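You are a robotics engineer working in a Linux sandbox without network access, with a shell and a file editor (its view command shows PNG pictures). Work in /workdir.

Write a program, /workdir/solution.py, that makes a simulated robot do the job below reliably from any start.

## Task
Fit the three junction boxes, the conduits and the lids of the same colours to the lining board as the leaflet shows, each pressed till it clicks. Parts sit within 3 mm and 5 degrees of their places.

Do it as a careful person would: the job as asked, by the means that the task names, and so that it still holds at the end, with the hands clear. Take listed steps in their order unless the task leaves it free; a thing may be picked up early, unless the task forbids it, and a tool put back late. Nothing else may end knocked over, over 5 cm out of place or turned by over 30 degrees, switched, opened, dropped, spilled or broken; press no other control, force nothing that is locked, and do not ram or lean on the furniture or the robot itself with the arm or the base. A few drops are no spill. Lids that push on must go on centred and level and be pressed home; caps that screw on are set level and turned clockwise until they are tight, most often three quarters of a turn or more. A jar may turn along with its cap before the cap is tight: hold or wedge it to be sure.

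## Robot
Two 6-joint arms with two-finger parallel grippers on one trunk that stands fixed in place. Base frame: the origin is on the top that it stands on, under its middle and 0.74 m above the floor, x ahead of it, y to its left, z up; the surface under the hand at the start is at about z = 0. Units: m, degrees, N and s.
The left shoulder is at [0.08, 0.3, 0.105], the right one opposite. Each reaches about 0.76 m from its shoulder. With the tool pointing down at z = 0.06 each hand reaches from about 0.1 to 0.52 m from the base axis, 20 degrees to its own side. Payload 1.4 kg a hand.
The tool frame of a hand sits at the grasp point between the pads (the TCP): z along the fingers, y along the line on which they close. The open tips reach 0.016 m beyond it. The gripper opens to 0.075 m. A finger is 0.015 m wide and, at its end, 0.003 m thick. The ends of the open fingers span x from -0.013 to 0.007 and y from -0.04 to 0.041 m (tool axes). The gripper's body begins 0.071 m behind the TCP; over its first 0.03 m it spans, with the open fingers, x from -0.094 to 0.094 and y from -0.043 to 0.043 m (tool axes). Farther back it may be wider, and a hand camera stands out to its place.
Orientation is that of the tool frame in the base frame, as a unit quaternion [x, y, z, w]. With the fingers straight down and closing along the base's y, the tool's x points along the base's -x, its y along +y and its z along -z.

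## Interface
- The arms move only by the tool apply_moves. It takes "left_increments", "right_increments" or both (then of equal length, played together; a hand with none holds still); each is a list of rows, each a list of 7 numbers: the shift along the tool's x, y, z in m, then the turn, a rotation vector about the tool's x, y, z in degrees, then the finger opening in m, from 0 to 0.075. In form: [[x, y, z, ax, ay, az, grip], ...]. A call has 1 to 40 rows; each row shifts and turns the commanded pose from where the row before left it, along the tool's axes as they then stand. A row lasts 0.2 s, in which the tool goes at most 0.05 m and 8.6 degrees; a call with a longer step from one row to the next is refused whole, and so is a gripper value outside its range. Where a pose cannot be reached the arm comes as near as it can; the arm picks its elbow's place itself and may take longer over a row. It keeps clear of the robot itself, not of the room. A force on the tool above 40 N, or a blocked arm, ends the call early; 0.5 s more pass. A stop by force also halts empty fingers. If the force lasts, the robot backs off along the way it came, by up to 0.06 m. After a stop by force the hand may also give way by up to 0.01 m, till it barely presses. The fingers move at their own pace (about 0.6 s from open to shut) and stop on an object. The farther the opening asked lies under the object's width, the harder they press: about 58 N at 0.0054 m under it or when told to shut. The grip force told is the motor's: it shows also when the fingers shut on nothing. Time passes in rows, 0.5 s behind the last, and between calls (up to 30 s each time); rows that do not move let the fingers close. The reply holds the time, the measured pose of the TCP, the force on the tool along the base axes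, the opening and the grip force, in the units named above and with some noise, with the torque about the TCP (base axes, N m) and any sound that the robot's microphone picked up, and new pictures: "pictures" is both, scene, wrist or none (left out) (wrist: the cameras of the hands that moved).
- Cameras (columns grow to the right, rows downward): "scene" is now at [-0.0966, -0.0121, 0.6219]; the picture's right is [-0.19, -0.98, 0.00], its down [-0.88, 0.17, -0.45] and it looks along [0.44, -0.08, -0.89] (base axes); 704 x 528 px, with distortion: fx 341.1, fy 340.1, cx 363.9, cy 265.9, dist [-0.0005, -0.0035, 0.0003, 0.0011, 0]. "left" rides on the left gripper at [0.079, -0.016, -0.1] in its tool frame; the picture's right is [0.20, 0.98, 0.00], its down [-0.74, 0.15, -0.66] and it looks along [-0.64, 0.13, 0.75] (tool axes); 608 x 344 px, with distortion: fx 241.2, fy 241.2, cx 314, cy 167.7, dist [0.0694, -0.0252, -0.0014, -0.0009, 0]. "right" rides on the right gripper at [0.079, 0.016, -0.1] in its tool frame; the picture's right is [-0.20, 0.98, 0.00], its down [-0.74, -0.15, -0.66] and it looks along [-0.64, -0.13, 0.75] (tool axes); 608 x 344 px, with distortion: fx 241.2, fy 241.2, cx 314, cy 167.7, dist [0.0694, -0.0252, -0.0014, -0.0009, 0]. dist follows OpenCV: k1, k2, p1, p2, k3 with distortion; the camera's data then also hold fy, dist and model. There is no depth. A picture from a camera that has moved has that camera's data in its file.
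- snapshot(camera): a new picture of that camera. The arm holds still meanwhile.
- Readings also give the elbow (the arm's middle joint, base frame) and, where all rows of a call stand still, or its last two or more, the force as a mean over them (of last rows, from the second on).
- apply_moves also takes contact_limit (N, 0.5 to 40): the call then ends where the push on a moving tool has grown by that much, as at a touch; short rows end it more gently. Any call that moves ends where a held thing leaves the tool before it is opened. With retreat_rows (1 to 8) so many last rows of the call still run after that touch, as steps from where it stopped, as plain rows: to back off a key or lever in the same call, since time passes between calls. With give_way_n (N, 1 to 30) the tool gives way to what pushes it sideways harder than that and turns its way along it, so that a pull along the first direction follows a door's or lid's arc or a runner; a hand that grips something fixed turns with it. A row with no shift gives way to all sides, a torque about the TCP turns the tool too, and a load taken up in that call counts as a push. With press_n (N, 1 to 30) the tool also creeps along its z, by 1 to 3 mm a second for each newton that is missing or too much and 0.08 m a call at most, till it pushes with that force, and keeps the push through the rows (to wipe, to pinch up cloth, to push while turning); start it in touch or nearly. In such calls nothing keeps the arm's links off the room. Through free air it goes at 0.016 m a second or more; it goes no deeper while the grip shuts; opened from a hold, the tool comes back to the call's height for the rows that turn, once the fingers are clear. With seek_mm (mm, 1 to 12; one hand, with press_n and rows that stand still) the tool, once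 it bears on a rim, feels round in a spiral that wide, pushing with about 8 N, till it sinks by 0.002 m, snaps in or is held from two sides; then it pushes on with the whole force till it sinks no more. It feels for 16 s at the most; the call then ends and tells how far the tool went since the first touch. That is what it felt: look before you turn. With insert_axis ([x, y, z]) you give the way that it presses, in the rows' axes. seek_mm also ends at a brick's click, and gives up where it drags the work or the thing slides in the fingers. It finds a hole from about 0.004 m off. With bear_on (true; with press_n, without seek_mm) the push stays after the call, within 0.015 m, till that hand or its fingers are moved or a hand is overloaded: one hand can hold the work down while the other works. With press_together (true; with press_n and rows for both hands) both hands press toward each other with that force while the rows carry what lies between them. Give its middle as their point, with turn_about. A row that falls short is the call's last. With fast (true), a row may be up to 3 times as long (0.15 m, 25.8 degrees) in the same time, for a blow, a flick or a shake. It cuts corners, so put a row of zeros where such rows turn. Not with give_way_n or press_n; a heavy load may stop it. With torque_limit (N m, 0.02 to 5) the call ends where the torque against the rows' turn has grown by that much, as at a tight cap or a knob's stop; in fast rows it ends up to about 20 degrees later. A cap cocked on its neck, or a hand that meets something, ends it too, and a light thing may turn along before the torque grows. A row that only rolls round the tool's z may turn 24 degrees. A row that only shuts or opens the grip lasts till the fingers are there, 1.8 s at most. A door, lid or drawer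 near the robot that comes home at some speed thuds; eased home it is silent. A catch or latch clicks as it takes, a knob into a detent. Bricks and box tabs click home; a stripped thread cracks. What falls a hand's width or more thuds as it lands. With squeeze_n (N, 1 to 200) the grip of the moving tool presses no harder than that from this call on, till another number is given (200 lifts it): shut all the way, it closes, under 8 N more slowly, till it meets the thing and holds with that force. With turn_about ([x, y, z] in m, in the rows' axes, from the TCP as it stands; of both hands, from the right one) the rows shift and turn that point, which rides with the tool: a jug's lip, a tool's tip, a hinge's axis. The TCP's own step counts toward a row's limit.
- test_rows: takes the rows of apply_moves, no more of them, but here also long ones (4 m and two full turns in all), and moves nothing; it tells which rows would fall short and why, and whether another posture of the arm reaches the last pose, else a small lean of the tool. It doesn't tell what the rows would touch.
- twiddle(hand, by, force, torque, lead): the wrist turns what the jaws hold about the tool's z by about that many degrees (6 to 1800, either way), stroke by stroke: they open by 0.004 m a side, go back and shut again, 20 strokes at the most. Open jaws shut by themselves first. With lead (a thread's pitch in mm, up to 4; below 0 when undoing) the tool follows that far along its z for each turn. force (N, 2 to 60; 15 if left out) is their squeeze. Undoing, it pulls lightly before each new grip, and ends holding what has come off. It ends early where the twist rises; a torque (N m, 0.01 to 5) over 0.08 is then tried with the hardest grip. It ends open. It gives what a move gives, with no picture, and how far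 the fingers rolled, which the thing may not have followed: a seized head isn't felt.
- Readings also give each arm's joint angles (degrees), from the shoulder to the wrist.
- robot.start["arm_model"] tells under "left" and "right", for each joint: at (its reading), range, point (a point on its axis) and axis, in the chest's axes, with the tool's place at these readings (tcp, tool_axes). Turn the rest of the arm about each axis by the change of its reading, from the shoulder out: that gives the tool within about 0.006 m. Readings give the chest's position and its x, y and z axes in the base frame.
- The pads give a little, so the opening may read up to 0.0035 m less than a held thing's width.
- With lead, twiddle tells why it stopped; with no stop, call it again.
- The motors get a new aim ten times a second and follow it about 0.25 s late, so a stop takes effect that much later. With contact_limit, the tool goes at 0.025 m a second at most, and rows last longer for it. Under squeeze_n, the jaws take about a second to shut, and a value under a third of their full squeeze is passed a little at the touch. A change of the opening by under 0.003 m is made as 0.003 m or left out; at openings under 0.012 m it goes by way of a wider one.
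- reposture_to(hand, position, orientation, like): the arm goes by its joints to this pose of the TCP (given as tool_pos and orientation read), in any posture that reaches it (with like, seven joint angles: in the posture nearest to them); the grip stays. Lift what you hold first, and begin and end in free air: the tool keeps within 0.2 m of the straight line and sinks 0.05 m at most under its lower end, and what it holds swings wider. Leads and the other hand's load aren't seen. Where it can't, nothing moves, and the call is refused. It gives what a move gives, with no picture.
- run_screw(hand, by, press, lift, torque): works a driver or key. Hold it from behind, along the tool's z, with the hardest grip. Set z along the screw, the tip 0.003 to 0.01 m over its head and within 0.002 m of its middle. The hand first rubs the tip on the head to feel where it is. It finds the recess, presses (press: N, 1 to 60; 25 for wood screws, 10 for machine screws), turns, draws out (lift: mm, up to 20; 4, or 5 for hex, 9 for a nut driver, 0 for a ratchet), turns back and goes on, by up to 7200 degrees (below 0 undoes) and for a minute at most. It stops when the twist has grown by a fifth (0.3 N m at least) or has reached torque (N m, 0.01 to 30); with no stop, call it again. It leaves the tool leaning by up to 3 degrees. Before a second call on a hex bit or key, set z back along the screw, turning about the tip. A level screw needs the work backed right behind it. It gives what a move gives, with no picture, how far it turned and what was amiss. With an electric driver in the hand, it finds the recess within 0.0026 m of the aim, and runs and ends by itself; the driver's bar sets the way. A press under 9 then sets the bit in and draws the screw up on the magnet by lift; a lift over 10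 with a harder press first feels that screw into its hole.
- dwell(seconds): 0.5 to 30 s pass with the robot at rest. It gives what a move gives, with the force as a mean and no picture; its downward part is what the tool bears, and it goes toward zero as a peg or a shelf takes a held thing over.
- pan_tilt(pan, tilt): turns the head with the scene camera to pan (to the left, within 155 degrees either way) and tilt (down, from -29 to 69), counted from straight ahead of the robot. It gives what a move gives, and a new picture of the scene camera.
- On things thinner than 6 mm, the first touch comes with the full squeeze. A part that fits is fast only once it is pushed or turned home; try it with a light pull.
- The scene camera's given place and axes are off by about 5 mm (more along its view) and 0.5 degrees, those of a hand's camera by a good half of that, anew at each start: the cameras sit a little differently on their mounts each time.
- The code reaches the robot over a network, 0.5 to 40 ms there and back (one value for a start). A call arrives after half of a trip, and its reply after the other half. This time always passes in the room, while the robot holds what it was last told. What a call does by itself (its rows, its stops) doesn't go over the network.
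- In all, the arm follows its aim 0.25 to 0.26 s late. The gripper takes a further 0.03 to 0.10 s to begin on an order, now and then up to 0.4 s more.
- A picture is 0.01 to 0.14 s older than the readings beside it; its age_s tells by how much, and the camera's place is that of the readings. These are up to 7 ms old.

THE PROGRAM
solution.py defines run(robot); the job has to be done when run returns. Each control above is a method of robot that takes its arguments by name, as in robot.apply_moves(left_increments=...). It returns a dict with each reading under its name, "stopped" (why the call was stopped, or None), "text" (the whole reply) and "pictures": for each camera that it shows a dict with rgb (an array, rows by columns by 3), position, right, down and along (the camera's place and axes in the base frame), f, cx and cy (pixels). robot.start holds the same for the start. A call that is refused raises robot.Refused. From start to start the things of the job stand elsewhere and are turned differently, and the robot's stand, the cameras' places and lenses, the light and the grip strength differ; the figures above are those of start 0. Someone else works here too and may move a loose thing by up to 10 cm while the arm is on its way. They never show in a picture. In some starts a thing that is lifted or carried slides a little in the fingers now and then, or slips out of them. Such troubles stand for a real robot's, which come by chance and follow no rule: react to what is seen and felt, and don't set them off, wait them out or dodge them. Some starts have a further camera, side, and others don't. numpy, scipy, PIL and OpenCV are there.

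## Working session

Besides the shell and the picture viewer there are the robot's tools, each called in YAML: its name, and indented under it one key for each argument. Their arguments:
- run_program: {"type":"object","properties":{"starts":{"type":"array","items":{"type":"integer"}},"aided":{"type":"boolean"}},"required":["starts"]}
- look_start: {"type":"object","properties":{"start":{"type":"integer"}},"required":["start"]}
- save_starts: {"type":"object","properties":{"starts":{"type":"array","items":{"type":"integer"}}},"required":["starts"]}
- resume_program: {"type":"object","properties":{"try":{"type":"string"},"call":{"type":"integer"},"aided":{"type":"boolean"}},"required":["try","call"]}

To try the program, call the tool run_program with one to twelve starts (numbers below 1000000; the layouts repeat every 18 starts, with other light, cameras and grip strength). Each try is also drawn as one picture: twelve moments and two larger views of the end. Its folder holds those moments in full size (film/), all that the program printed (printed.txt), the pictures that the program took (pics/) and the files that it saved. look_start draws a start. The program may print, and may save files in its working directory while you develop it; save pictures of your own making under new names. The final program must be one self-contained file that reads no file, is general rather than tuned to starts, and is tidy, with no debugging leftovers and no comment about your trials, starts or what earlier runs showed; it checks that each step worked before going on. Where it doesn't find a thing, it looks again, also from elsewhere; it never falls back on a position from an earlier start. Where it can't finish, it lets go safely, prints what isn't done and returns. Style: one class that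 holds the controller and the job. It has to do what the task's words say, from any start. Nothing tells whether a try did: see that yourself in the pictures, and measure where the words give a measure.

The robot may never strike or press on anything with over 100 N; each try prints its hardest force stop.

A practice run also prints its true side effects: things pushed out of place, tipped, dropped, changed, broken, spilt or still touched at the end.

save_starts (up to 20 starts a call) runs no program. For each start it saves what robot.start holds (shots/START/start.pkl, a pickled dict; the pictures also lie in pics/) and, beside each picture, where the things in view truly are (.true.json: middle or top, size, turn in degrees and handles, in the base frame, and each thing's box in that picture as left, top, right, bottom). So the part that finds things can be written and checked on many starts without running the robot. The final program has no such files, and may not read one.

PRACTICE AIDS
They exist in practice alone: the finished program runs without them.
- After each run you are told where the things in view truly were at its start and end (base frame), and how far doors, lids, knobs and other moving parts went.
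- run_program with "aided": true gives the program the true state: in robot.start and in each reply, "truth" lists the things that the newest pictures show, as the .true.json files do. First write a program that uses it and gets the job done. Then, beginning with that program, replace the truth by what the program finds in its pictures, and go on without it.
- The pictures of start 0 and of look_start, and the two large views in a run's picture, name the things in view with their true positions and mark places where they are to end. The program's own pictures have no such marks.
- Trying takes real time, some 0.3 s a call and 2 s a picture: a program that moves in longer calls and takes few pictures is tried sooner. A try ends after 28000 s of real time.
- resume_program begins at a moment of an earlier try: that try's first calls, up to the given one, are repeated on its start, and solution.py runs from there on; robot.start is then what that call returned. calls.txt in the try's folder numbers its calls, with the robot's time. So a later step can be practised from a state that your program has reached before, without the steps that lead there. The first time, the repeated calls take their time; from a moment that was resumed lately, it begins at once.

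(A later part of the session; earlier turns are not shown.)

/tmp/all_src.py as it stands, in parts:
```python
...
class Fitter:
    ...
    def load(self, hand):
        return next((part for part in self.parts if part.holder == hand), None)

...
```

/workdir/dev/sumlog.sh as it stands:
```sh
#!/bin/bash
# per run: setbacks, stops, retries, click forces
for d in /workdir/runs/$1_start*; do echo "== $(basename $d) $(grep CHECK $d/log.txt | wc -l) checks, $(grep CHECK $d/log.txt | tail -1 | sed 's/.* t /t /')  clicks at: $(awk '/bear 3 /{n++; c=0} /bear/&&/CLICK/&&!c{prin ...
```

run_program:
  starts: [42,43,44,45,46,47,48,49,50,51,52,53]
  aided: true

```text
start 42: the program ran to its end; ended at 428 s after 175 calls; force stops 0; side effects: none; picture: runs/030_start42/film.png
truly, at the start (base frame, m): junction box middle [0.314, -0.243, 0.027], turned 86.0 degrees; box lid middle [0.35, -0.07, 0.014], turned 44.0 degrees; junction box middle [0.551, -0.225, 0.027], turned -167.0 degrees; box lid middle [0.144, -0.161, 0.014], turned -46.0 degrees; junction box middle [0.16, -0.051, 0.027], turned 176.0 degrees; box lid middle [0.12, 0.104, 0.014], turned 170.0 degrees; long conduit middle [0.357, 0.7, 0.01], turned -6.0 degrees; medium conduit middle [0.36, 0.544, 0.022], turned 0.0 degrees; short conduit middle [0.472, 0.242, 0.01], turned 3.0 degrees; leaflet middle [0.639, 0.246, 0.133], turned -90.0 degrees
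truly, at the end (base frame, m): junction box middle [0.239, -0.193, 0.028], turned 131.0 degrees; box lid middle [0.35, -0.07, 0.014], turned 44.0 degrees; junction box middle [0.551, -0.225, 0.027], turned -167.0 degrees; box lid middle [0.144, -0.161, 0.014], turned -46.0 degrees; junction box middle [0.16, -0.051, 0.027], turned 176.0 degrees; box lid middle [0.12, 0.104, 0.014], turned 170.0 degrees; long conduit middle [0.357, 0.7, 0.01], turned -6.0 degrees; medium conduit middle [0.36, 0.544, 0.022], turned 0.0 degrees; short conduit middle [0.472, 0.242, 0.01], turned 3.0 degrees
SETBACK #55 orange box the fingers missed it
SETBACK #72 orange box it is not where it was seen
SETBACK #89 orange box it is not where it was seen
SETBACK #106 orange box it is not where it was seen
SETBACK #122 orange box it is not where it was seen
SETBACK #138 orange box it is not where it was seen
SETBACK #154 orange box it is not where it was seen
SETBACK #170 orange box it is not where it was seen
Not done: orange box, blue box, green box, short conduit, medium conduit, long conduit, orange lid, blue lid, green lid

start 43: the program ran to its end; ended at 876 s after 390 calls; force stops 0; side effects: none; picture: runs/030_start43/film.png
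truly, at the start (base frame, m): junction box middle [0.116, -0.04, 0.027], turned 66.0 degrees; box lid middle [0.501, -0.182, 0.014], turned -16.0 degrees; junction box middle [0.474, -0.072, 0.027], turned 171.0 degrees; box lid middle [0.3, -0.196, 0.014], turned -107.0 degrees; junction box middle [0.339, -0.106, 0.027], turned -17.0 degrees; box lid middle [0.399, -0.226, 0.014], turned 75.0 degrees; long conduit middle [0.36, 0.606, 0.022], turned 0.0 degrees; medium conduit middle [0.445, 0.444, 0.01], turned 8.0 degrees; short conduit middle [0.433, 0.666, 0.01], turned 94.0 degrees; leaflet middle [0.611, 0.188, 0.133], turned -89.0 degrees
truly, at the end (base frame, m): junction box middle [0.255, 0.33, 0.056], turned -90.0 degrees; box lid middle [0.255, 0.33, 0.09], turned 90.0 degrees; junction box middle [0.255, 0.07, 0.056], turned -90.0 degrees; box lid middle [0.255, 0.07, 0.09], turned -90.0 degrees; junction box middle [0.395, 0.07, 0.056], turned -90.0 degrees; box lid middle [0.395, 0.07, 0.09], turned 90.0 degrees; long conduit middle [0.395, 0.234, 0.064], turned -90.0 degrees; medium conduit middle [0.255, 0.2, 0.064], turned -90.0 degrees; short conduit middle [0.325, 0.07, 0.064], turned 90.0 degrees
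SETBACK #193 medium conduit it does not go in
SETBACK #348 green lid it is not where it was seen
All parts are fitted.

start 44: the program ran to its end; ended at 719 s after 320 calls; force stops 0; side effects: none; picture: runs/030_start44/film.png
truly, at the start (base frame, m): junction box middle [0.331, -0.179, 0.027], turned 121.0 degrees; box lid middle [0.526, -0.366, 0.014], turned 19.0 degrees; junction box middle [0.289, -0.35, 0.027], turned -147.0 degrees; box lid middle [0.452, -0.184, 0.014], turned 102.0 degrees; junction box middle [0.118, -0.12, 0.027], turned -140.0 degrees; box lid middle [0.39, -0.329, 0.014], turned -39.0 degrees; long conduit middle [0.36, 0.506, 0.022], turned 0.0 degrees; medium conduit middle [0.36, 0.444, 0.022], turned 0.0 degrees; short conduit middle [0.36, 0.384, 0.022], turned -90.0 degrees; leaflet middle [0.567, 0.132, 0.133], turned -88.0 degrees
truly, at the end (base frame, m): junction box middle [0.255, 0.23, 0.056], turned -90.0 degrees; box lid middle [0.255, 0.23, 0.09], turned 91.0 degrees; junction box middle [0.255, -0.03, 0.056], turned -90.0 degrees; box lid middle [0.255, -0.03, 0.09], turned -180.0 degrees; junction box middle [0.395, -0.03, 0.056], turned -90.0 degrees; box lid middle [0.395, -0.03, 0.09], turned 0.0 degrees; long conduit middle [0.395, 0.134, 0.064], turned -90.0 degrees; medium conduit middle [0.255, 0.1, 0.064], turned -90.0 degrees; short conduit middle [0.325, -0.03, 0.064], turned -90.0 degrees
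All parts are fitted.

start 45: the program ran to its end; ended at 765 s after 315 calls; force stops 0; side effects: none; picture: runs/030_start45/film.png
truly, at the start (base frame, m): junction box middle [0.325, -0.225, 0.027], turned 159.0 degrees; box lid middle [0.426, -0.39, 0.014], turned -41.0 degrees; junction box middle [0.531, -0.231, 0.027], turned -9.0 degrees; box lid middle [0.268, -0.33, 0.014], turned 59.0 degrees; junction box middle [0.175, -0.241, 0.027], turned -172.0 degrees; long conduit middle [0.301, 0.535, 0.01], turned -175.0 degrees; medium conduit middle [0.479, 0.289, 0.01], turned 178.0 degrees; short conduit middle [0.239, 0.331, 0.01], turned -104.0 degrees; leaflet middle [0.559, 0.047, 0.133], turned -91.0 degrees; insulating tape middle [0.71, 0.55, 0.01], turned -90.0 degrees
truly, at the end (base frame, m): junction box middle [0.255, 0.18, 0.056], turned -90.0 degrees; box lid middle [0.255, 0.18, 0.09], turned 1.0 degrees; junction box middle [0.255, -0.08, 0.056], turned -90.0 degrees; box lid middle [0.255, -0.08, 0.09], turned 91.0 degrees; junction box middle [0.395, -0.08, 0.056], turned -90.0 degrees; box lid middle [0.395, -0.08, 0.09], turned -180.0 degrees; long conduit middle [0.395, 0.084, 0.064], turned 90.0 degrees; medium conduit middle [0.255, 0.05, 0.064], turned 90.0 degrees; short conduit middle [0.325, -0.08, 0.064], turned 90.0 degrees
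All parts are fitted.

start 46: the program ran to its end; ended at 849 s after 371 calls; force stops 0; side effects: none; picture: runs/030_start46/film.png
truly, at the start (base frame, m): junction box middle [0.304, -0.144, 0.027], turned 35.0 degrees; box lid middle [0.301, -0.384, 0.014], turned 32.0 degrees; junction box middle [0.449, -0.364, 0.027], turned -102.0 degrees; box lid middle [0.181, -0.258, 0.014], turned -33.0 degrees; junction box middle [0.125, -0.094, 0.027], turned -7.0 degrees; box lid middle [0.451, -0.252, 0.014], turned 4.0 degrees; long conduit middle [0.367, 0.55, 0.01], turned 154.0 degrees; medium conduit middle [0.31, 0.444, 0.022], turned 0.0 degrees; short conduit middle [0.222, 0.335, 0.01], turned 62.0 degrees; leaflet middle [0.542, 0.19, 0.133], turned -84.0 degrees; insulating tape middle [0.66, 0.6, 0.01], turned -90.0 degrees
truly, at the end (base frame, m): junction box middle [0.205, 0.23, 0.056], turned -90.0 degrees; box lid middle [0.205, 0.23, 0.09], turned -180.0 degrees; junction box middle [0.205, -0.03, 0.056], turned -90.0 degrees; box lid middle [0.205, -0.03, 0.09], turned 180.0 degrees; junction box middle [0.345, -0.03, 0.056], turned -90.0 degrees; box lid middle [0.345, -0.03, 0.09], turned 0.0 degrees; long conduit middle [0.345, 0.134, 0.064], turned 90.0 degrees; medium conduit middle [0.205, 0.1, 0.064], turned -90.0 degrees; short conduit middle [0.275, -0.03, 0.064], turned 90.0 degrees
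SETBACK #293 blue lid it does not click home
All parts are fitted.

start 47: the program ran to its end; ended at 761 s after 340 calls; force stops 0; side effects: none; picture: runs/030_start47/film.png
truly, at the start (base frame, m): junction box middle [0.321, -0.402, 0.027], turned 31.0 degrees; box lid middle [0.344, -0.593, 0.014], turned -6.0 degrees; junction box middle [0.554, -0.305, 0.027], turned -50.0 degrees; box lid middle [0.233, -0.566, 0.014], turned 120.0 degrees; junction box middle [0.561, -0.407, 0.027], turned -66.0 degrees; box lid middle [0.154, -0.368, 0.014], turned 159.0 degrees; long conduit middle [0.36, 0.306, 0.022], turned 0.0 degrees; medium conduit middle [0.377, 0.393, 0.01], turned 151.0 degrees; short conduit middle [0.258, 0.203, 0.01], turned 104.0 degrees; leaflet middle [0.566, 0.015, 0.133], turned -92.0 degrees; insulating tape middle [0.71, 0.4, 0.01], turned -90.0 degrees
truly, at the end (base frame, m): junction box middle [0.255, 0.03, 0.056], turned -90.0 degrees; box lid middle [0.255, 0.03, 0.09], turned 90.0 degrees; junction box middle [0.255, -0.23, 0.056], turned -90.0 degrees; box lid middle [0.255, -0.23, 0.09], turned -180.0 degrees; junction box middle [0.395, -0.23, 0.056], turned -90.0 degrees; box lid middle [0.395, -0.23, 0.09], turned 180.0 degrees; long conduit middle [0.395, -0.066, 0.064], turned -90.0 degrees; medium conduit middle [0.255, -0.1, 0.064], turned 90.0 degrees; short conduit middle [0.325, -0.23, 0.064], turned 90.0 degrees
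SETBACK #69 blue box a pose is out of reach
All parts are fitted.

start 48: the program ran to its end; ended at 906 s after 385 calls; force stops 0; side effects: none; picture: runs/030_start48/film.png
truly, at the start (base frame, m): junction box middle [0.065, -0.126, 0.027], turned -156.0 degrees; box lid middle [0.209, -0.259, 0.014], turned -17.0 degrees; junction box middle [0.416, -0.226, 0.027], turned 111.0 degrees; box lid middle [0.446, -0.342, 0.014], turned 1.0 degrees; junction box middle [0.323, -0.194, 0.027], turned 171.0 degrees; box lid middle [0.535, -0.216, 0.014], turned -135.0 degrees; long conduit middle [0.311, 0.58, 0.01], turned 11.0 degrees; medium conduit middle [0.357, 0.341, 0.01], turned 0.0 degrees; short conduit middle [0.36, 0.384, 0.022], turned -90.0 degrees; leaflet middle [0.566, 0.061, 0.133], turned -88.0 degrees
truly, at the end (base frame, m): junction box middle [0.255, 0.23, 0.056], turned -90.0 degrees; box lid middle [0.255, 0.23, 0.09], turned 90.0 degrees; junction box middle [0.255, -0.03, 0.056], turned -90.0 degrees; box lid middle [0.255, -0.03, 0.09], turned 90.0 degrees; junction box middle [0.395, -0.03, 0.056], turned -90.0 degrees; box lid middle [0.395, -0.03, 0.09], turned -90.0 degrees; long conduit middle [0.395, 0.134, 0.064], turned -90.0 degrees; medium conduit middle [0.255, 0.1, 0.064], turned -90.0 degrees; short conduit middle [0.325, -0.03, 0.064], turned -90.0 degrees
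SETBACK #117 green box neither hand suits it
SETBACK #311 blue lid it does not click home
All parts are fitted.

start 49: the program ran to its end; ended at 726 s after 323 calls; force stops 0; side effects: none; picture: runs/030_start49/film.png
truly, at the start (base frame, m): junction box middle [0.084, -0.105, 0.027], turned -104.0 degrees; box lid middle [0.445, -0.261, 0.014], turned 119.0 degrees; junction box middle [0.526, -0.447, 0.027], turned -168.0 degrees; box lid middle [0.332, -0.317, 0.014], turned 149.0 degrees; junction box middle [0.229, -0.233, 0.027], turned -74.0 degrees; box lid middle [0.204, -0.37, 0.014], turned 36.0 degrees; long conduit middle [0.3, 0.51, 0.01], turned -4.0 degrees; medium conduit middle [0.36, 0.394, 0.022], turned 0.0 degrees; short conduit middle [0.473, 0.349, 0.01], turned -92.0 degrees; leaflet middle [0.603, 0.088, 0.133], turned -90.0 degrees; insulating tape middle [0.71, 0.55, 0.01], turned -90.0 degrees
truly, at the end (base frame, m): junction box middle [0.255, 0.18, 0.056], turned -90.0 degrees; box lid middle [0.255, 0.18, 0.09], turned -179.0 degrees; junction box middle [0.255, -0.08, 0.056], turned -90.0 degrees; box lid middle [0.255, -0.08, 0.09], turned 180.0 degrees; junction box middle [0.395, -0.08, 0.056], turned -90.0 degrees; box lid middle [0.395, -0.08, 0.09], turned 0.0 degrees; long conduit middle [0.395, 0.084, 0.064], turned -90.0 degrees; medium conduit middle [0.255, 0.05, 0.064], turned -90.0 degrees; short conduit middle [0.325, -0.08, 0.064], turned -90.0 degrees
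All parts are fitted.

start 50: the program ran to its end; ended at 914 s after 400 calls; force stops 0; side effects: none; picture: runs/030_start50/film.png
truly, at the start (base frame, m): junction box middle [0.345, -0.18, 0.027], turned -152.0 degrees; box lid middle [0.566, -0.281, 0.014], turned 176.0 degrees; junction box middle [0.519, -0.186, 0.027], turned 46.0 degrees; box lid middle [0.158, 0.039, 0.014], turned -60.0 degrees; junction box middle [0.386, -0.352, 0.027], turned -152.0 degrees; box lid middle [0.044, -0.138, 0.014], turned 2.0 degrees; long conduit middle [0.346, 0.589, 0.01], turned -140.0 degrees; medium conduit middle [0.36, 0.444, 0.022], turned 0.0 degrees; short conduit middle [0.27, 0.36, 0.016], turned 90.0 degrees; leaflet middle [0.553, 0.148, 0.133], turned -84.0 degrees
truly, at the end (base frame, m): junction box middle [0.255, 0.23, 0.056], turned -90.0 degrees; box lid middle [0.255, 0.23, 0.09], turned -90.0 degrees; junction box middle [0.255, -0.03, 0.056], turned -89.0 degrees; box lid middle [0.255, -0.03, 0.09], turned -90.0 degrees; junction box middle [0.395, -0.03, 0.056], turned -90.0 degrees; box lid middle [0.395, -0.03, 0.09], turned 0.0 degrees; long conduit middle [0.395, 0.134, 0.064], turned 90.0 degrees; medium conduit middle [0.255, 0.1, 0.064], turned 90.0 degrees; short conduit middle [0.325, -0.03, 0.063], turned 90.0 degrees
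SETBACK #28 orange box the fingers met something
SETBACK #219 medium conduit it does not go in
All parts are fitted.

start 51: the program ran to its end; ended at 619 s after 279 calls; force stops 0; side effects: none; picture: runs/030_start51/film.png
truly, at the start (base frame, m): junction box middle [0.145, -0.56, 0.027], turned -129.0 degrees; box lid middle [0.468, -0.681, 0.014], turned 160.0 degrees; junction box middle [0.401, -0.592, 0.027], turned 15.0 degrees; box lid middle [0.162, -0.658, 0.014], turned -168.0 degrees; junction box middle [0.372, -0.446, 0.027], turned 134.0 degrees; box lid middle [0.272, -0.54, 0.014], turned 67.0 degrees; long conduit middle [0.431, 0.26, 0.01], turned -30.0 degrees; medium conduit middle [0.36, 0.144, 0.022], turned 0.0 degrees; short conduit middle [0.292, 0.068, 0.01], turned 4.0 degrees; insulating tape middle [0.71, 0.3, 0.01], turned -90.0 degrees
truly, at the end (base frame, m): junction box middle [0.255, -0.07, 0.056], turned -90.0 degrees; box lid middle [0.255, -0.07, 0.09], turned -180.0 degrees; junction box middle [0.255, -0.33, 0.056], turned -90.0 degrees; box lid middle [0.255, -0.33, 0.09], turned -90.0 degrees; junction box middle [0.395, -0.33, 0.056], turned -90.0 degrees; box lid middle [0.395, -0.33, 0.09], turned 90.0 degrees; long conduit middle [0.395, -0.166, 0.064], turned -90.0 degrees; medium conduit middle [0.255, -0.2, 0.064], turned 90.0 degrees; short conduit middle [0.325, -0.33, 0.064], turned -90.0 degrees
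All parts are fitted.

start 52: the program ran to its end; ended at 683 s after 301 calls; force stops 0; side effects: none; picture: runs/030_start52/film.png
truly, at the start (base frame, m): junction box middle [0.478, -0.208, 0.027], turned 27.0 degrees; box lid middle [0.232, -0.336, 0.014], turned 0.0 degrees; junction box middle [0.599, -0.234, 0.027], turned -42.0 degrees; box lid middle [0.289, -0.23, 0.014], turned 150.0 degrees; junction box middle [0.163, -0.093, 0.027], turned -47.0 degrees; box lid middle [0.335, -0.337, 0.014], turned -12.0 degrees; long conduit middle [0.4, 0.542, 0.01], turned -51.0 degrees; medium conduit middle [0.283, 0.271, 0.012], turned -173.0 degrees; short conduit middle [0.46, 0.306, 0.01], turned 21.0 degrees; leaflet middle [0.627, 0.084, 0.133], turned -92.0 degrees; insulating tape middle [0.71, 0.55, 0.01], turned -90.0 degrees
truly, at the end (base frame, m): junction box middle [0.255, 0.18, 0.056], turned -90.0 degrees; box lid middle [0.255, 0.18, 0.09], turned 0.0 degrees; junction box middle [0.255, -0.08, 0.056], turned -90.0 degrees; box lid middle [0.255, -0.08, 0.09], turned 179.0 degrees; junction box middle [0.395, -0.08, 0.056], turned -90.0 degrees; box lid middle [0.395, -0.08, 0.09], turned 0.0 degrees; long conduit middle [0.395, 0.084, 0.064], turned 90.0 degrees; medium conduit middle [0.255, 0.05, 0.064], turned 90.0 degrees; short conduit middle [0.325, -0.08, 0.064], turned 90.0 degrees
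All parts are fitted.

start 53: the program ran to its end; ended at 877 s after 433 calls; force stops 0; side effects: sb box green on the floor; picture: runs/030_start53/film.png
truly, at the start (base frame, m): junction box middle [0.491, -0.351, 0.027], turned 65.0 degrees; box lid middle [0.641, -0.359, 0.014], turned -42.0 degrees; junction box middle [0.131, -0.463, 0.027], turned -120.0 degrees; junction box middle [0.205, -0.37, 0.027], turned -164.0 degrees; box lid middle [0.276, -0.602, 0.014], turned -70.0 degrees; long conduit middle [0.343, 0.364, 0.01], turned 179.0 degrees; medium conduit middle [0.331, 0.306, 0.022], turned 180.0 degrees; short conduit middle [0.266, 0.129, 0.01], turned -101.0 degrees; insulating tape middle [0.71, 0.4, 0.01], turned -90.0 degrees; leaflet middle [0.63, -0.021, 0.133], turned -84.0 degrees
truly, at the end (base frame, m): junction box middle [0.255, 0.03, 0.056], turned -90.0 degrees; box lid middle [0.641, -0.359, 0.014], turned -42.0 degrees; junction box middle [0.255, -0.23, 0.056], turned -90.0 degrees; box lid middle [0.635, -0.481, 0.014], turned -114.0 degrees; box lid middle [0.276, -0.602, 0.014], turned -70.0 degrees; long conduit middle [0.343, 0.364, 0.01], turned 179.0 degrees; medium conduit middle [0.331, 0.306, 0.022], turned 180.0 degrees; short conduit middle [0.266, 0.129, 0.01], turned -101.0 degrees
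SETBACK #130 green box it is not where it was seen
SETBACK #153 green box the arm was stopped
SETBACK #199 green box it is not to be seen
SETBACK #245 green box it is not to be seen
SETBACK #291 green box it is not to be seen
SETBACK #337 green box it is not to be seen
SETBACK #383 green box it is not to be seen
SETBACK #429 green box it is not to be seen
Not done: green box, short conduit, medium conduit, long conduit, orange lid, blue lid, green lid
```

```bash
cd /workdir && dev/sumlog.sh 030 6; cat runs/030_start42/log.txt | sed 's/  */ /g' | cut -c1-190 | head -120
```

```text
== 030_start42 0 checks,   clicks at: 
44:SETBACK #55 orange box the fingers missed it
60:SETBACK #72 orange box it is not where it was seen
76:SETBACK #89 orange box it is not where it was seen
92:SETBACK #106 orange box it is not where it was seen
107:SETBACK #122 orange box it is not where it was seen
122:SETBACK #138 orange box it is not where it was seen
== 030_start43 9 checks, t 863.0 real 1391  clicks at: 25 20 20 8 16 (4 tries) 12 12 12 12 
198:SETBACK #193 medium conduit it does not go in
350:SETBACK #348 green lid it is not where it was seen
== 030_start44 9 checks, t 707.2 real 1154  clicks at: 25 25 25 4 4 4 12 16 12 
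== 030_start45 9 checks, t 751.8 real 1294  clicks at: 20 20 25 4 4 4 12 12 16 
== 030_start46 9 checks, t 836.6 real 1412  clicks at: 25 25 25 4 16 12 12 12 (2 tries) 16 
284:SETBACK #293 blue lid it does not click home
== 030_start47 9 checks, t 748.8 real 1230  clicks at: 20 20 20 3 4 3 12 16 16 
65:SETBACK #69 blue box a pose is out of reach
== 030_start48 9 checks, t 894.1 real 1407  clicks at: 20 25 20 4 12 4 12 12 (2 tries) 12 
104:SETBACK #117 green box neither hand suits it
155: #174 apply_moves {} {'heard': 'pop'}
302:SETBACK #311 blue lid it does not click home
== 030_start49 9 checks, t 713.6 real 1255  clicks at: 20 25 25 4 8 (2 tries) 8 3 16 12 
== 030_start50 9 checks, t 902.0 real 1496  clicks at: 20 20 20 25 4 (4 tries) 8 12 12 16 
24:SETBACK #28 orange box the fingers met something
65: #74 apply_moves {} STOP stopped in row 6 (right hand): the arm was blocked
171: #175 apply_moves {} {'heard': 'pop'}
221:SETBACK #219 medium conduit it does not go in
== 030_start51 9 checks, t 608.5 real 1036  clicks at: 20 25 20 4 8 3 12 12 12 
== 030_start52 9 checks, t 671.4 real 1128  clicks at: 20 25 25 4 8 12 16 12 12 
== 030_start53 2 checks, t 307.4 real 540  clicks at: 25 20 
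119:SETBACK #130 green box it is not where it was seen
139: #153 apply_moves {} STOP stopped in row 18 (right hand): the held thing left the tool
140:SETBACK #153 green box the arm was stopped
141: #154 apply_moves {} {'heard': 'thud, thud'}
150:SETBACK #199 green box it is not to be seen
159:SETBACK #245 green box it is not to be seen
 pic2 #15 sight board True fit 0.88 538 moved [ 0.4 -0.3 0. 0. -0. 0.1] cam [-0. 0.3 1.1 -0.3 0. -0. ]
 pic0 #15 sight board True fit 0.87 501 moved [ 0. 0. 0. 0. 0. -0.] cam [ 1.1 1.1 -0.5 -0.3 0.1 -0. ]
 pic1 #15 sight board True fit 0.76 536 moved [-0. -0. -0. 0. -0. -0.] cam [-1.6 -3.7 -2.6 -0.7 0.3 0.1]
 pic2 #15 sight board True fit 0.86 531 moved [-0. -0. -0. 0. 0. -0.] cam [-1.8 -3.8 -3.8 -0.4 0.2 0.2]
 pic0 #15 sight rack True fit 0.64 756 moved [ 0.6 3.9 0. -0. -0. 2.6] cam [-2.9 -4.7 -2.2 -0.3 0.1 0.2]
 pic1 #15 sight orange box True fit 0.68 0.68 0.77 0.67 351 moved [ 1.8 -0.2 0. -0. -0. 176.5] cam [-0.2 0.2 -0. 0. 0. -0. ]
 pic2 #15 sight blue box True fit 0.67 0.54 0.68 0.78 382 moved [ 1.6 -0.9 0. -0. 0. -91. ] cam [ 0.1 -0.2 0. -0. -0. 0. ]
 pic2 #15 sight green box True fit 0.63 0.78 0.89 0.72 354 moved [ -0.1 -1.1 0. -0. 0. -175.3] cam [-0. 0.1 -0. 0. 0. 0. ]
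 pic2 #15 sight orange lid True fit 0.88 141 moved [ 0.1 -2.5 0. 0. 0. 3.6] cam [-0. 0. 0. -0. 0. 0.]
 pic1 #15 sight blue lid True fit 0.90 134 moved [ 1. -1.5 0. 0. -0. 3.8] cam [-0. 0. -0. -0. 0. 0.]
 pic0 #15 sight green lid True fit 0.93 141 moved [ 0. -1.1 -0. 0. -0. -0.2] cam [-0.1 0. -0.1 -0. 0. 0. ]
 plan orange box right stage [ 260. -100. 12. 0. 0. -135.] cost 2.2 q [ 11. 3. 122. 47. -2. -14.] -> [ 45. 8. 116. 48. 1. 0.] 1.3s
 pic3 fingers fit 0.75 120 [-4.1 1. -0.4 0.1 -0.1 -0.1]
 pic3 #18 sight board True fit 0.78 513 moved [ 0. 0. 0. -0. -0. 0.] cam [ 9.9 -2. -6.9 -1.9 -1.7 7.5]
 pic4 #20 sight board True fit 0.75 446 moved [ 0. -0. -0. -0. 0. 0.] cam [ 1.3 -1.8 0.2 -0.7 -0. 0. ]
 pic5 #22 sight board True fit 0.85 462 moved [-0. 0. 0. -0. -0. 0.] cam [-1.8 1.3 1.5 0.1 -0.1 0.3]
 vantage [ -1. 6. -21. 25. 3. 1.]
 pic6 #24 sight orange box True fit 0.87 0.69 0.75 0.72 364 moved [ 1.5 -2.7 0. 0. -0. -0.4] cam [-1. -0.5 0.7 -0.3 0.1 0.1]
 plan orange box right stage [ 260. -100. 12. 0. 0. -135.] cost 2.3 q [ 13. 5. 120. 50. -5. -10.] -> [ 46. 10. 114. 50. -3. 6.] 4.8s
 pic7 #26 sight orange box True fit 0.78 0.59 0.63 0.62 351 moved [-0.8 -1. -0. 0. -0. 0.1] cam [-0.6 0.3 -0.4 -0.1 0. 0. ]
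 settle 1 err [ 0.6 0.1 -0.9] 0.15
 #28 glide True err [-1.8 -0.9 0.6] 0.28 F [-0.7, 0.3, 1.1]
 #28 reach True err [-1.8 -0.9 0.6] F [-0.7, 0.3, 1.1]
 #29 fingers 0 0.0551 59.2
 #30 glide True err [-1.8 -1.2 0.1] 0.16 F [-0.8, -0.5, -2.8]
 pic8 load True fit 0.73 17 in tool [-1.1 0. 0.5 -0.1 -0.3 0. ]
 settle 1 err [ 0. -1.1 -0.2] 0.28
 #34 glide True err [-2.3 -0.8 3.6] 0.34 F [1.5, 0.4, 6.2]
 #35 fingers 0.074 0.074 0.0
 #36 glide True err [-1.3 -1.5 0.4] 0.16 F [-1.0, -2.2, -3.1]
 plan orange box left final cost 0.7 q [-63. 35. 78. 51. 4. 18.] -> [ 6. -15. 130. 63. 16. 84.] 0.3s
 pic9 fingers fit 0.76 120 [-3.9 -0.3 -0.3 -0.1 -0. 0.1]
 pic9 #42 sight board True fit 0.78 444 moved [-0. -0. -0. 0. -0. 0.] cam [-0.4 1.6 -0.4 0. -1.1 -2.4]
 pic10 #44 sight board True fit 0.82 465 moved [-0. -0. 0. 0. -0. -0.] cam [ 0.6 1.3 0.2 0.3 0.4 -0. ]
 pic11 #46 sight board True fit 0.82 412 moved [ 0. 0. -0. -0. 0. 0.] cam [-0.8 -0.7 -0.1 -0.3 -0.2 0.1]
 vantage [ 0. 0. -21. 21. -0. -0.]
 pic12 #48 sight orange box True fit 0.79 0.58 0.58 0.68 373 moved [ 4.3 1.1 0. -0. 0. -0. ] cam [ 0.3 -2.4 2.5 0.1 0.1 0.1]
 plan orange box left final cost 0.8 q [-65. 35. 77. 52. 7. 19.] -> [ 5. -16. 131. 63. 18. 83.] 0.1s
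 pic13 #50 sight orange box True fit 0.57 0.54 0.52 0.50 437 moved [48.8 38.2 0. -0. 0. -0.4] cam [ 9.4 0.1 -0.7 0.2 0.2 0.2]
 settle 3 err [-2. 2.9 -7.4] 1.45
 #54 glide True err [-2.1 -1.4 -0.8] 1.21 F [2.6, -9.6, 0.4]
 #54 reach True err [-2.1 -1.4 -0.8] F [2.6, -9.6, 0.4]
 #55 fingers 0 0.0497 60.0
SETBACK #55 orange box the fingers missed it
 #56 fingers 0.0547 0.0548 0.0
 #57 glide True err [-0.6 -0.4 3.3] 0.59 F [1.1, -0.5, 0.6]
 pic14 #69 sight board True fit 0.87 491 moved [-0. 0. 0. 0. -0. -0.] cam [ 0.4 0.2 0.5 -0.1 0. -0.1]
 pic15 #69 sight board True fit 0.80 543 moved [-0. -0. -0. 0. -0. -0.] cam [ 0.3 -0.8 -0.9 -0.2 0. 0. ]
 pic16 #69 sight board True fit 0.86 531 moved [-0. -0. -0. 0. -0. -0.] cam [-0.1 -0.9 -0.8 -0.2 0. 0. ]
 pic14 #69 sight rack True fit 0.65 756 moved [ 0.3 4.3 0. -0. -0. 2.7] cam [-0.4 -1.1 -1.3 -0.1 -0. 0. ]
 pic15 #69 sight orange box True fit 0.42 0.49 0.52 0.43 374 moved [ -1.3 -2. 0. -0. 0. -176.3] cam [-0.4 -0.1 0.1 -0. 0. -0. ]
 pic16 #69 sight blue box True fit 0.69 0.57 0.64 0.77 381 moved [ 2.2 -1. 0. -0. -0. -91. ] cam [ 0.1 -0.1 0. -0. -0. 0. ]
 pic16 #69 sight green box True fit 0.73 0.68 0.82 0.89 350 moved [ 2.1 -0.6 0. -0. 0. -94.9] cam [-0. 0.1 -0. 0. 0. 0. ]
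 pic16 #69 sight orange lid True fit 0.90 133 moved [ 0.3 -2.4 0. 0. 0. 3.9] cam [-0. 0. 0. -0. 0. 0.]
 pic15 #69 sight blue lid True fit 0.96 134 moved [ 1.1 -1.2 0. 0. 0. 3.6] cam [ 0. 0. -0. -0. 0. 0.]
 pic14 #69 sight green lid True fit 0.93 141 moved [ 0. -0.9 -0. 0. 0. -0.4] cam [-0.1 0. -0. -0. 0. 0. ]
 plan orange box right stage [ 260. -100. 12. 0. 0. -135.] cost 2.3 q [ 33. -7. 132. 50. -0. 27.] -> [ 46. 10. 114. 50. -3. 6.] 1.4s
 vantage [ 2. 5. -19. 23. -4. -2.]
 pic17 #72 sight orange box False fit 0.29 0.34 0.27 0.30 373 moved [ 0. 0. 0. -0. 0. 0.] cam [ 0. 0. -0. 0. 0. 0.]
SETBACK #72 orange box it is not where it was seen
 #73 fingers 0.079 0.074 0.0
 #74 glide True err [-1.7 0.6 0.5] 0.33 F [0.4, 0.1, -3.9]
 pic18 #86 sight board True fit 0.88 490 moved [-0. 0. 0. 0. -0. -0.] cam [ 0.3 0.1 0.6 -0.1 0. -0. ]
 pic19 #86 sight board True fit 0.81 543 moved [-0. -0. -0. 0. -0. -0.] cam [ 0.2 -0.4 -0.5 -0.1 0. 0. ]
 pic20 #86 sight board True fit 0.87 531 moved [-0. -0. -0. 0. -0. -0.] cam [-0. -0.4 -0.5 -0.1 0. 0. ]
 pic18 #86 sight rack True fit 0.65 757 moved [ 0.6 4.1 0. 0. -0. -2.4] cam [-0.2 -0.6 -0.9 -0. -0. 0. ]
 pic19 #86 sight orange box True fit 0.46 0.49 0.58 0.52 374 moved [ -1.4 -1.9 0. -0. 0. -176.6] cam [-0.2 -0.2 0.1 -0. 0. -0. ]
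 pic20 #86 sight blue box True fit 0.69 0.54 0.64 0.81 382 moved [ 2. -1.1 0. -0. 0. -90.8] cam [ 0. -0.2 0. -0. -0. 0. ]
 pic20 #86 sight green box True fit 0.61 0.80 0.91 0.69 351 moved [ -0.1 -1. 0. -0. 0. -175.1] cam [-0. 0.1 -0. 0. 0. 0. ]
 pic20 #86 sight orange lid True fit 0.92 133 moved [ 1.3 -1.1 0. 0. 0. 3.7] cam [-0. 0. -0. -0. 0. 0.]
 pic19 #86 sight blue lid True fit 0.93 134 moved [-0.3 0. -0. 0. -0. 3.7] cam [-0. 0. -0. -0. 0. 0.]
 pic18 #86 sight green lid True fit 0.95 141 moved [-0.3 -0.7 0. 0. -0. -0.3] cam [-0.1 0. -0. -0. 0. 0. ]
 plan orange box right stage [ 260. -100. 12. 0. 0. -45.] cost 2.4 q [ 27. -8. 133. 54. -9. -56.] -> [ 46. 10. 114. 50. -3. 6.] 3.2s
 vantage [-11. 8. -18. 22. 16. 12.]
 pic21 #89 sight orange box False fit 0.24 0.24 0.21 0.30 372 moved [-0. 0. 0. 0. 0. -0.] cam [ 0. -0. 0. 0. 0. -0.]
SETBACK #89 orange box it is not where it was seen
 #90 fingers 0.079 0.074 0.1
 #91 glide True err [-1.3 -0.9 0.4] 0.36 F [-0.5, 0.3, -2.0]
 pic22 #103 sight board True fit 0.88 490 moved [-0. 0. 0. 0. -0. -0.] cam [ 0.2 0.1 0.5 -0. 0. -0. ]
 pic23 #103 sight board True fit 0.80 543 moved [-0. -0. -0. 0. -0. -0.] cam [ 0.2 -0.3 -0.4 -0.1 -0. 0. ]
 pic24 #103 sight board True fit 0.87 531 moved [-0. -0. -0. 0. -0. -0.] cam [-0.1 -0.3 -0.3 -0.1 0. -0. ]
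 pic22 #103 sight rack True fit 0.66 755 moved [ 0.2 4. 0. -0. -0. 2.5] cam [-0.3 -0.4 -0.6 -0. -0. 0. ]
 pic23 #103 sight orange box True fit 0.39 0.47 0.54 0.53 382 moved [ -0.9 -1.9 0. -0. 0. -177.5] cam [-0.3 -0.1 0.1 -0. 0. -0. ]
 pic24 #103 sight blue box True fit 0.69 0.64 0.69 0.79 381 moved [ 2. -1. 0. -0. -0. -91.] cam [ 0. -0.1 0. -0. -0. 0. ]
 pic24 #103 sight green box True fit 0.70 0.65 0.83 0.90 350 moved [ 1.9 -0.6 0. -0. 0. -94.9] cam [-0. 0.1 -0. 0. 0. 0. ]
 pic24 #103 sight orange lid True fit 0.91 141 moved [ 0.2 -2.3 0. 0. 0. 3.6] cam [-0. 0. 0. -0. 0. 0.]
 pic23 #103 sight blue lid True fit 0.93 134 moved [-0.2 -0. -0. 0. 0. 4. ] cam [-0. 0. -0. -0. 0. 0.]
 pic22 #103 sight green lid True fit 0.90 141 moved [-0.3 -0.9 -0. 0. -0. 0.3] cam [-0.1 0. -0. -0. 0. 0. ]
 plan orange box right stage [ 260. -100. 12. 0. 0. -135.] cost 2.8 q [ 49. -12. 139. 54. -11. 100.] -> [ 59. 11. 117. 56. -11. 83.] 1.3s
 vantage [ -0. -4. -18. 23. 0. 0.]
 pic25 #106 sight orange box False fit 0.22 0.26 0.22 0.30 368 moved [ 0. -0. 0. 0. 0. -0.] cam [ 0. -0. -0. -0. 0. -0.]
SETBACK #106 orange box it is not where it was seen
 #107 fingers 0.079 0.074 0.0
 pic26 #119 sight board True fit 0.87 490 moved [-0. -0. 0. 0. -0. -0.] cam [ 0.2 0. 0.5 -0. 0. -0. ]
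 pic27 #119 sight board True fit 0.81 542 moved [-0. -0. -0. 0. -0. -0.] cam [ 0.2 -0.2 -0.3 -0. -0. 0. ]
 pic28 #119 sight board True fit 0.86 531 moved [-0. -0. 0. 0. -0. -0.] cam [-0. -0.3 -0.2 -0.1 0. -0. ]
 pic26 #119 sight rack True fit 0.65 757 moved [ 0.1 3.9 0. -0. -0. 2.6] cam [-0.2 -0.4 -0.6 -0. -0. 0. ]
 pic27 #119 sight orange box True fit 0.43 0.47 0.53 0.53 378 moved [ -1.3 -2.2 0. -0. 0. -177. ] cam [-0.2 -0.1 0.1 -0. 0. -0. ]
 pic28 #119 sight blue box True fit 0.72 0.61 0.64 0.77 382 moved [ 2.2 -1.1 0. -0. 0. -91.4] cam [ 0. -0.1 0. -0. -0. 0. ]
 pic28 #119 sight green box True fit 0.57 0.74 0.84 0.65 350 moved [ 0.1 -1. 0. -0. 0. -174.9] cam [-0. 0. 0. 0. 0. 0.]
 pic28 #119 sight orange lid True fit 0.89 141 moved [ 1.4 -1.1 0. 0. 0. 3.5] cam [-0. 0. -0. -0. 0. 0.]
 pic27 #119 sight blue lid True fit 0.94 134 moved [-0.5 -0.1 -0. 0. -0. 3.4] cam [-0. -0. -0. -0. 0. 0.]
 pic26 #119 sight green lid True fit 0.94 141 moved [-0.1 -0.7 -0. 0. 0. 0.1] cam [-0.1 0. -0. -0. 0. 0. ]
 plan orange box right stage [ 260. -100. 12. 0. 0. -135.] cost 4.6 q [ 17. 2. 127. 59. 4. -46.] -> [ 33. 12. 116. 57. 6. -71.] 1.6s
 vantage [ -5. 2. -14. 20. 7. 6.]
 pic29 #122 sight orange box False fit 0.29 0.21 0.20 0.30 371 moved [ 0. -0. 0. 0. 0. -0.] cam [-0. 0. 0. 0. 0. -0.]
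SETBACK #122 orange box it is not where it was seen
 #123 fingers 0.079 0.074 0.0
 pic30 #135 sight board True fit 0.88 490 moved [-0. -0. 0. 0. -0. -0.] cam [ 0.2 0.1 0.5 -0. 0. -0. ]
 pic31 #135 sight board True fit 0.81 540 moved [-0. -0. -0. 0. -0. -0.] cam [ 0.1 -0.2 -0.2 -0. 0. 0. ]
 pic32 #135 sight board True fit 0.86 531 moved [-0. -0. 0. 0. -0. -0.] cam [-0.1 -0.3 -0.1 -0. 0. 0. ]
 pic30 #135 sight rack True fit 0.65 756 moved [ 0.2 3.6 0. -0. -0. 2.5] cam [-0.3 -0.3 -0.5 -0. -0. 0. ]
 pic31 #135 sight orange box True fit 0.37 0.44 0.57 0.50 374 moved [ -1.4 -2.2 0. -0. 0. -176.5] cam [-0.2 -0.1 0.1 -0. 0. -0. ]
 pic32 #135 sight blue box True fit 0.75 0.64 0.70 0.82 382 moved [ 2.1 -1.1 0. -0. 0. -90.5] cam [ 0. -0.1 0. -0. -0. 0. ]
 pic32 #135 sight green box True fit 0.66 0.82 0.88 0.72 353 moved [ 0. -0.9 0. -0. 0. -175.2] cam [-0. 0. -0. 0. 0. 0.]
 pic32 #135 sight orange lid True fit 0.95 133 moved [ 0. -2.2 0. 0. -0. 3.7] cam [-0. 0. 0. -0. 0. 0.]
 pic31 #135 sight blue lid True fit 0.95 134 moved [ 1.1 -1.2 0. 0. 0. 2.9] cam [ 0. -0. 0. -0. -0. 0.]
 pic30 #135 sight green lid True fit 0.89 141 moved [-0.3 -0.8 -0. 0. -0. -0.1] cam [-0.1 0. -0. -0. 0. 0. ]
 plan orange box left stage [ 260. -100. 12. 0. 0. -45.] cost 4.5 q [-67. 51. 53. 59. -25. -56.] -> [-68. 23. 100. 27. 13. 20.] 3.5s
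 vantage [ -4. -2. -13. 19. 9. -38.]
```

View /workdir/runs/030_start42/film.png

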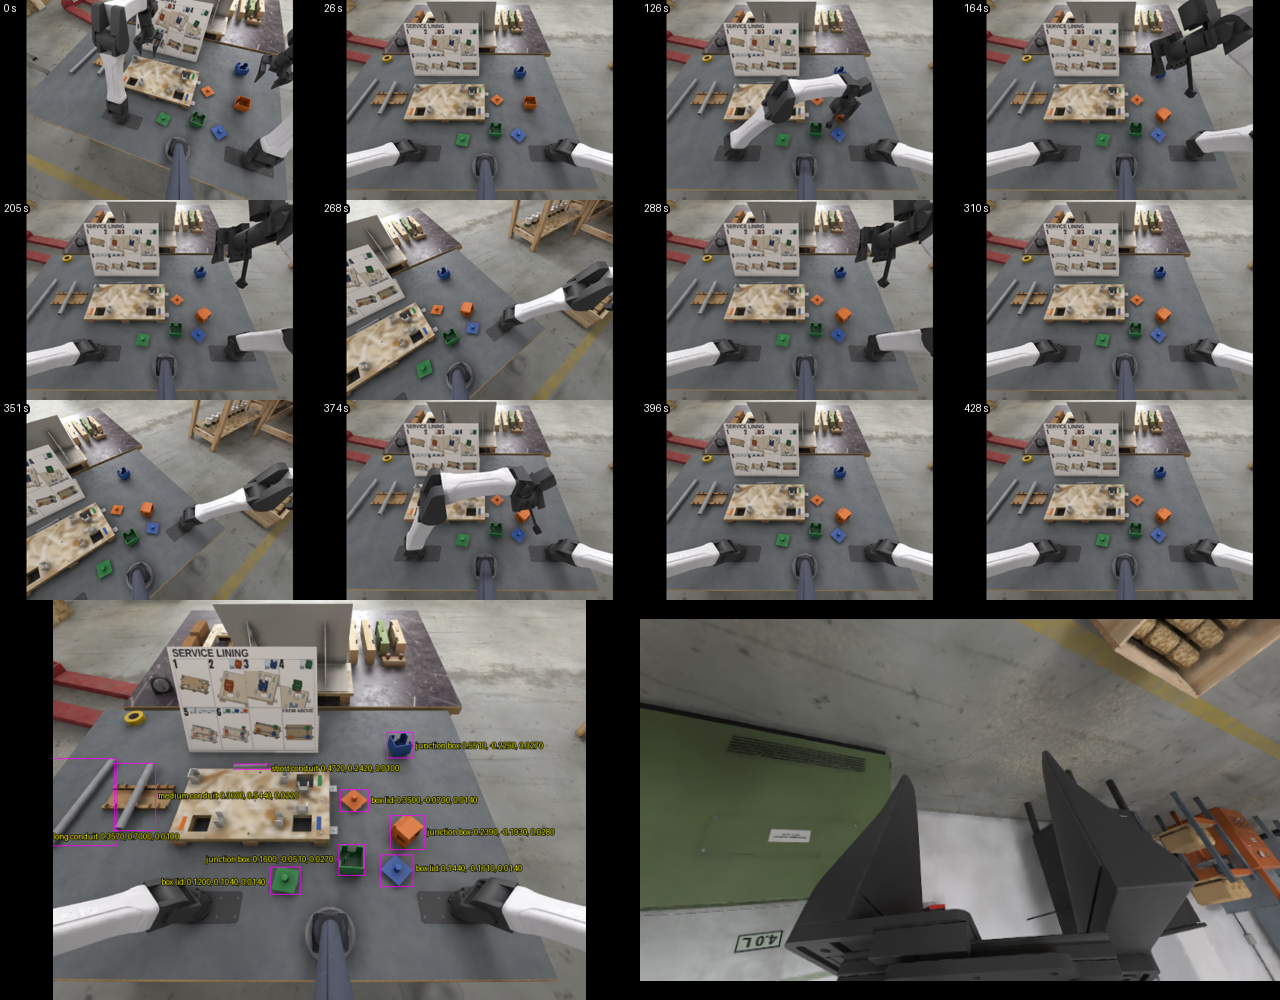

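```bash
cd /workdir/dev && cat ov.py && OMP_NUM_THREADS=1 python3 ov.py 030_start42 '[12,13,15,17]' 2 1.0; python3 - <<'E'
import pickle
S=pickle.load(open('/workdir/runs/030_start42/shots.pkl','rb'))
for i in (6,7,8,12,13,15,17):
    print(i,[ {k:v for k,v in t.items() if k!='box'} for t in S[i]['truth'] if 'junction' in str(t)])
E
```

```text
from lib import *
import types
def loadrun(run): return pickle.load(open(glob.glob(f'/workdir/runs/{run}')[0]+'/shots.pkl','rb'))
_F=None
def rebuild(S,i,cls=None):
    global _F
    s=S[i];st=s['state']
    if _F is None: _F=Fitter(SimpleNamespace(start=pickle.load(open('/workdir/shots/0/start.pkl','rb'))))
    import copy;st=copy.deepcopy(st);F=_F
    for t in [F.board,F.rack,F.leaflet]+F.parts: vars(t).update(st['things'][t.name])
    vars(F).update(st['me']);F.reply=st['reply']
    for c in F.error:
        if len(F.error[c])==21: F.error[c]=np.insert(F.error[c],[9]*3,0);F.doubt[c]=np.insert(np.insert(F.doubt[c],[9]*3,0,0),[9]*3,0,1)
    rgb=cv2.imdecode(s['jpg'],1);p=prepare(dict(s['shot'],rgb=rgb),s['camera']);p.pose=F.camera_pose(p.camera,p.given,F.error[p.camera]);p.rgb=rgb
    return F,p
def named(F,n): return next(t for t in [F.board,F.rack,F.leaflet]+F.parts if t.name==n)
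def overlay(S,i,scale=2):
    F,p=rebuild(S,i);im=cv2.resize(p.rgb,None,fx=scale,fy=scale,interpolation=cv2.INTER_CUBIC)
    for name,T,ok in S[i]['notes']:
        if T is None: continue
        if name=='fingers': sc=[(finger_model(round(1000*F.reply[p.camera+'_finger_gap'])),T)]
        else: t=named(F,name);sc=[(t.model,T)]+F.scene(p,t)
        draw(p.rgb,p,sc,scale,im,(255,0,255) if ok else (255,255,0))
    return im
if __name__=='__main__':
    S=loadrun(sys.argv[1]);ids=eval(sys.argv[2]);sc=float(sys.argv[4]) if len(sys.argv)>4 else 1.5
    mont([overlay(S,i,sc) for i in ids],int(sys.argv[3]),'/workdir/view/a.png',1,list(ids))
6 [{'name': 'junction box', 'centre': [0.314, -0.243, 0.027], 'size': [0.056, 0.056, 0.053], 'yaw': 86.0, 'tilt': 0, 'foot_top_z': [0.0, 0.053]}, {'name': 'junction box', 'centre': [0.551, -0.225, 0.027], 'size': [0.056, 0.056, 0.053], 'yaw': -167.0, 'tilt': 0, 'foot_top_z': [0.0, 0.053]}, {'name': 'junction box', 'centre': [0.16, -0.051, 0.027], 'size': [0.056, 0.056, 0.053], 'yaw': 176.0, 'tilt': 0, 'foot_top_z': [0.0, 0.053]}]
7 [{'name': 'junction box', 'centre': [0.314, -0.243, 0.027], 'size': [0.056, 0.056, 0.053], 'yaw': 86.0, 'tilt': 0, 'foot_top_z': [0.0, 0.053]}, {'name': 'junction box', 'centre': [0.551, -0.225, 0.027], 'size': [0.056, 0.056, 0.053], 'yaw': -167.0, 'tilt': 0, 'foot_top_z': [0.0, 0.053]}, {'name': 'junction box', 'centre': [0.16, -0.051, 0.027], 'size': [0.056, 0.056, 0.053], 'yaw': 176.0, 'tilt': 0, 'foot_top_z': [0.0, 0.053]}]
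8 [{'name': 'junction box', 'centre': [0.255, -0.104, 0.059], 'size': [0.056, 0.056, 0.053], 'yaw': 134.0, 'tilt': 0, 'foot_top_z': [0.032, 0.085]}, {'name': 'junction box', 'centre': [0.551, -0.225, 0.027], 'size': [0.056, 0.056, 0.053], 'yaw': -167.0, 'tilt': 0, 'foot_top_z': [0.0, 0.053]}, {'name': 'junction box', 'centre': [0.16, -0.051, 0.027], 'size': [0.056, 0.056, 0.053], 'yaw': 176.0, 'tilt': 0, 'foot_top_z': [0.0, 0.053]}]
12 [{'name': 'junction box', 'centre': [0.255, -0.101, 0.027], 'size': [0.056, 0.056, 0.053], 'yaw': 135.0, 'tilt': 0, 'foot_top_z': [0.0, 0.053]}, {'name': 'junction box', 'centre': [0.551, -0.225, 0.027], 'size': [0.056, 0.056, 0.053], 'yaw': -167.0, 'tilt': 0, 'foot_top_z': [0.0, 0.053]}, {'name': 'junction box', 'centre': [0.16, -0.051, 0.027], 'size': [0.056, 0.056, 0.053], 'yaw': 176.0, 'tilt': 0, 'foot_top_z': [0.0, 0.053]}]
13 [{'name': 'junction box', 'centre': [0.24, -0.182, 0.027], 'size': [0.056, 0.056, 0.053], 'yaw': 134.0, 'tilt': 0, 'foot_top_z': [0.0, 0.053]}, {'name': 'junction box', 'centre': [0.551, -0.225, 0.027], 'size': [0.056, 0.056, 0.053], 'yaw': -167.0, 'tilt': 0, 'foot_top_z': [0.0, 0.053]}, {'name': 'junction box', 'centre': [0.16, -0.051, 0.027], 'size': [0.056, 0.056, 0.053], 'yaw': 176.0, 'tilt': 0, 'foot_top_z': [0.0, 0.053]}]
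15 [{'name': 'junction box', 'centre': [0.239, -0.193, 0.028], 'size': [0.056, 0.056, 0.053], 'yaw': 131.0, 'tilt': 90, 'foot_top_z': [0.0, 0.056]}, {'name': 'junction box', 'centre': [0.551, -0.225, 0.027], 'size': [0.056, 0.056, 0.053], 'yaw': -167.0, 'tilt': 0, 'foot_top_z': [0.0, 0.053]}, {'name': 'junction box', 'centre': [0.16, -0.051, 0.027], 'size': [0.056, 0.056, 0.053], 'yaw': 176.0, 'tilt': 0, 'foot_top_z': [0.0, 0.053]}]
17 [{'name': 'junction box', 'centre': [0.239, -0.193, 0.028], 'size': [0.056, 0.056, 0.053], 'yaw': 131.0, 'tilt': 90, 'foot_top_z': [0.0, 0.056]}, {'name': 'junction box', 'centre': [0.551, -0.225, 0.027], 'size': [0.056, 0.056, 0.053], 'yaw': -167.0, 'tilt': 0, 'foot_top_z': [0.0, 0.053]}, {'name': 'junction box', 'centre': [0.16, -0.051, 0.027], 'size': [0.056, 0.056, 0.053], 'yaw': 176.0, 'tilt': 0, 'foot_top_z': [0.0, 0.053]}]
```

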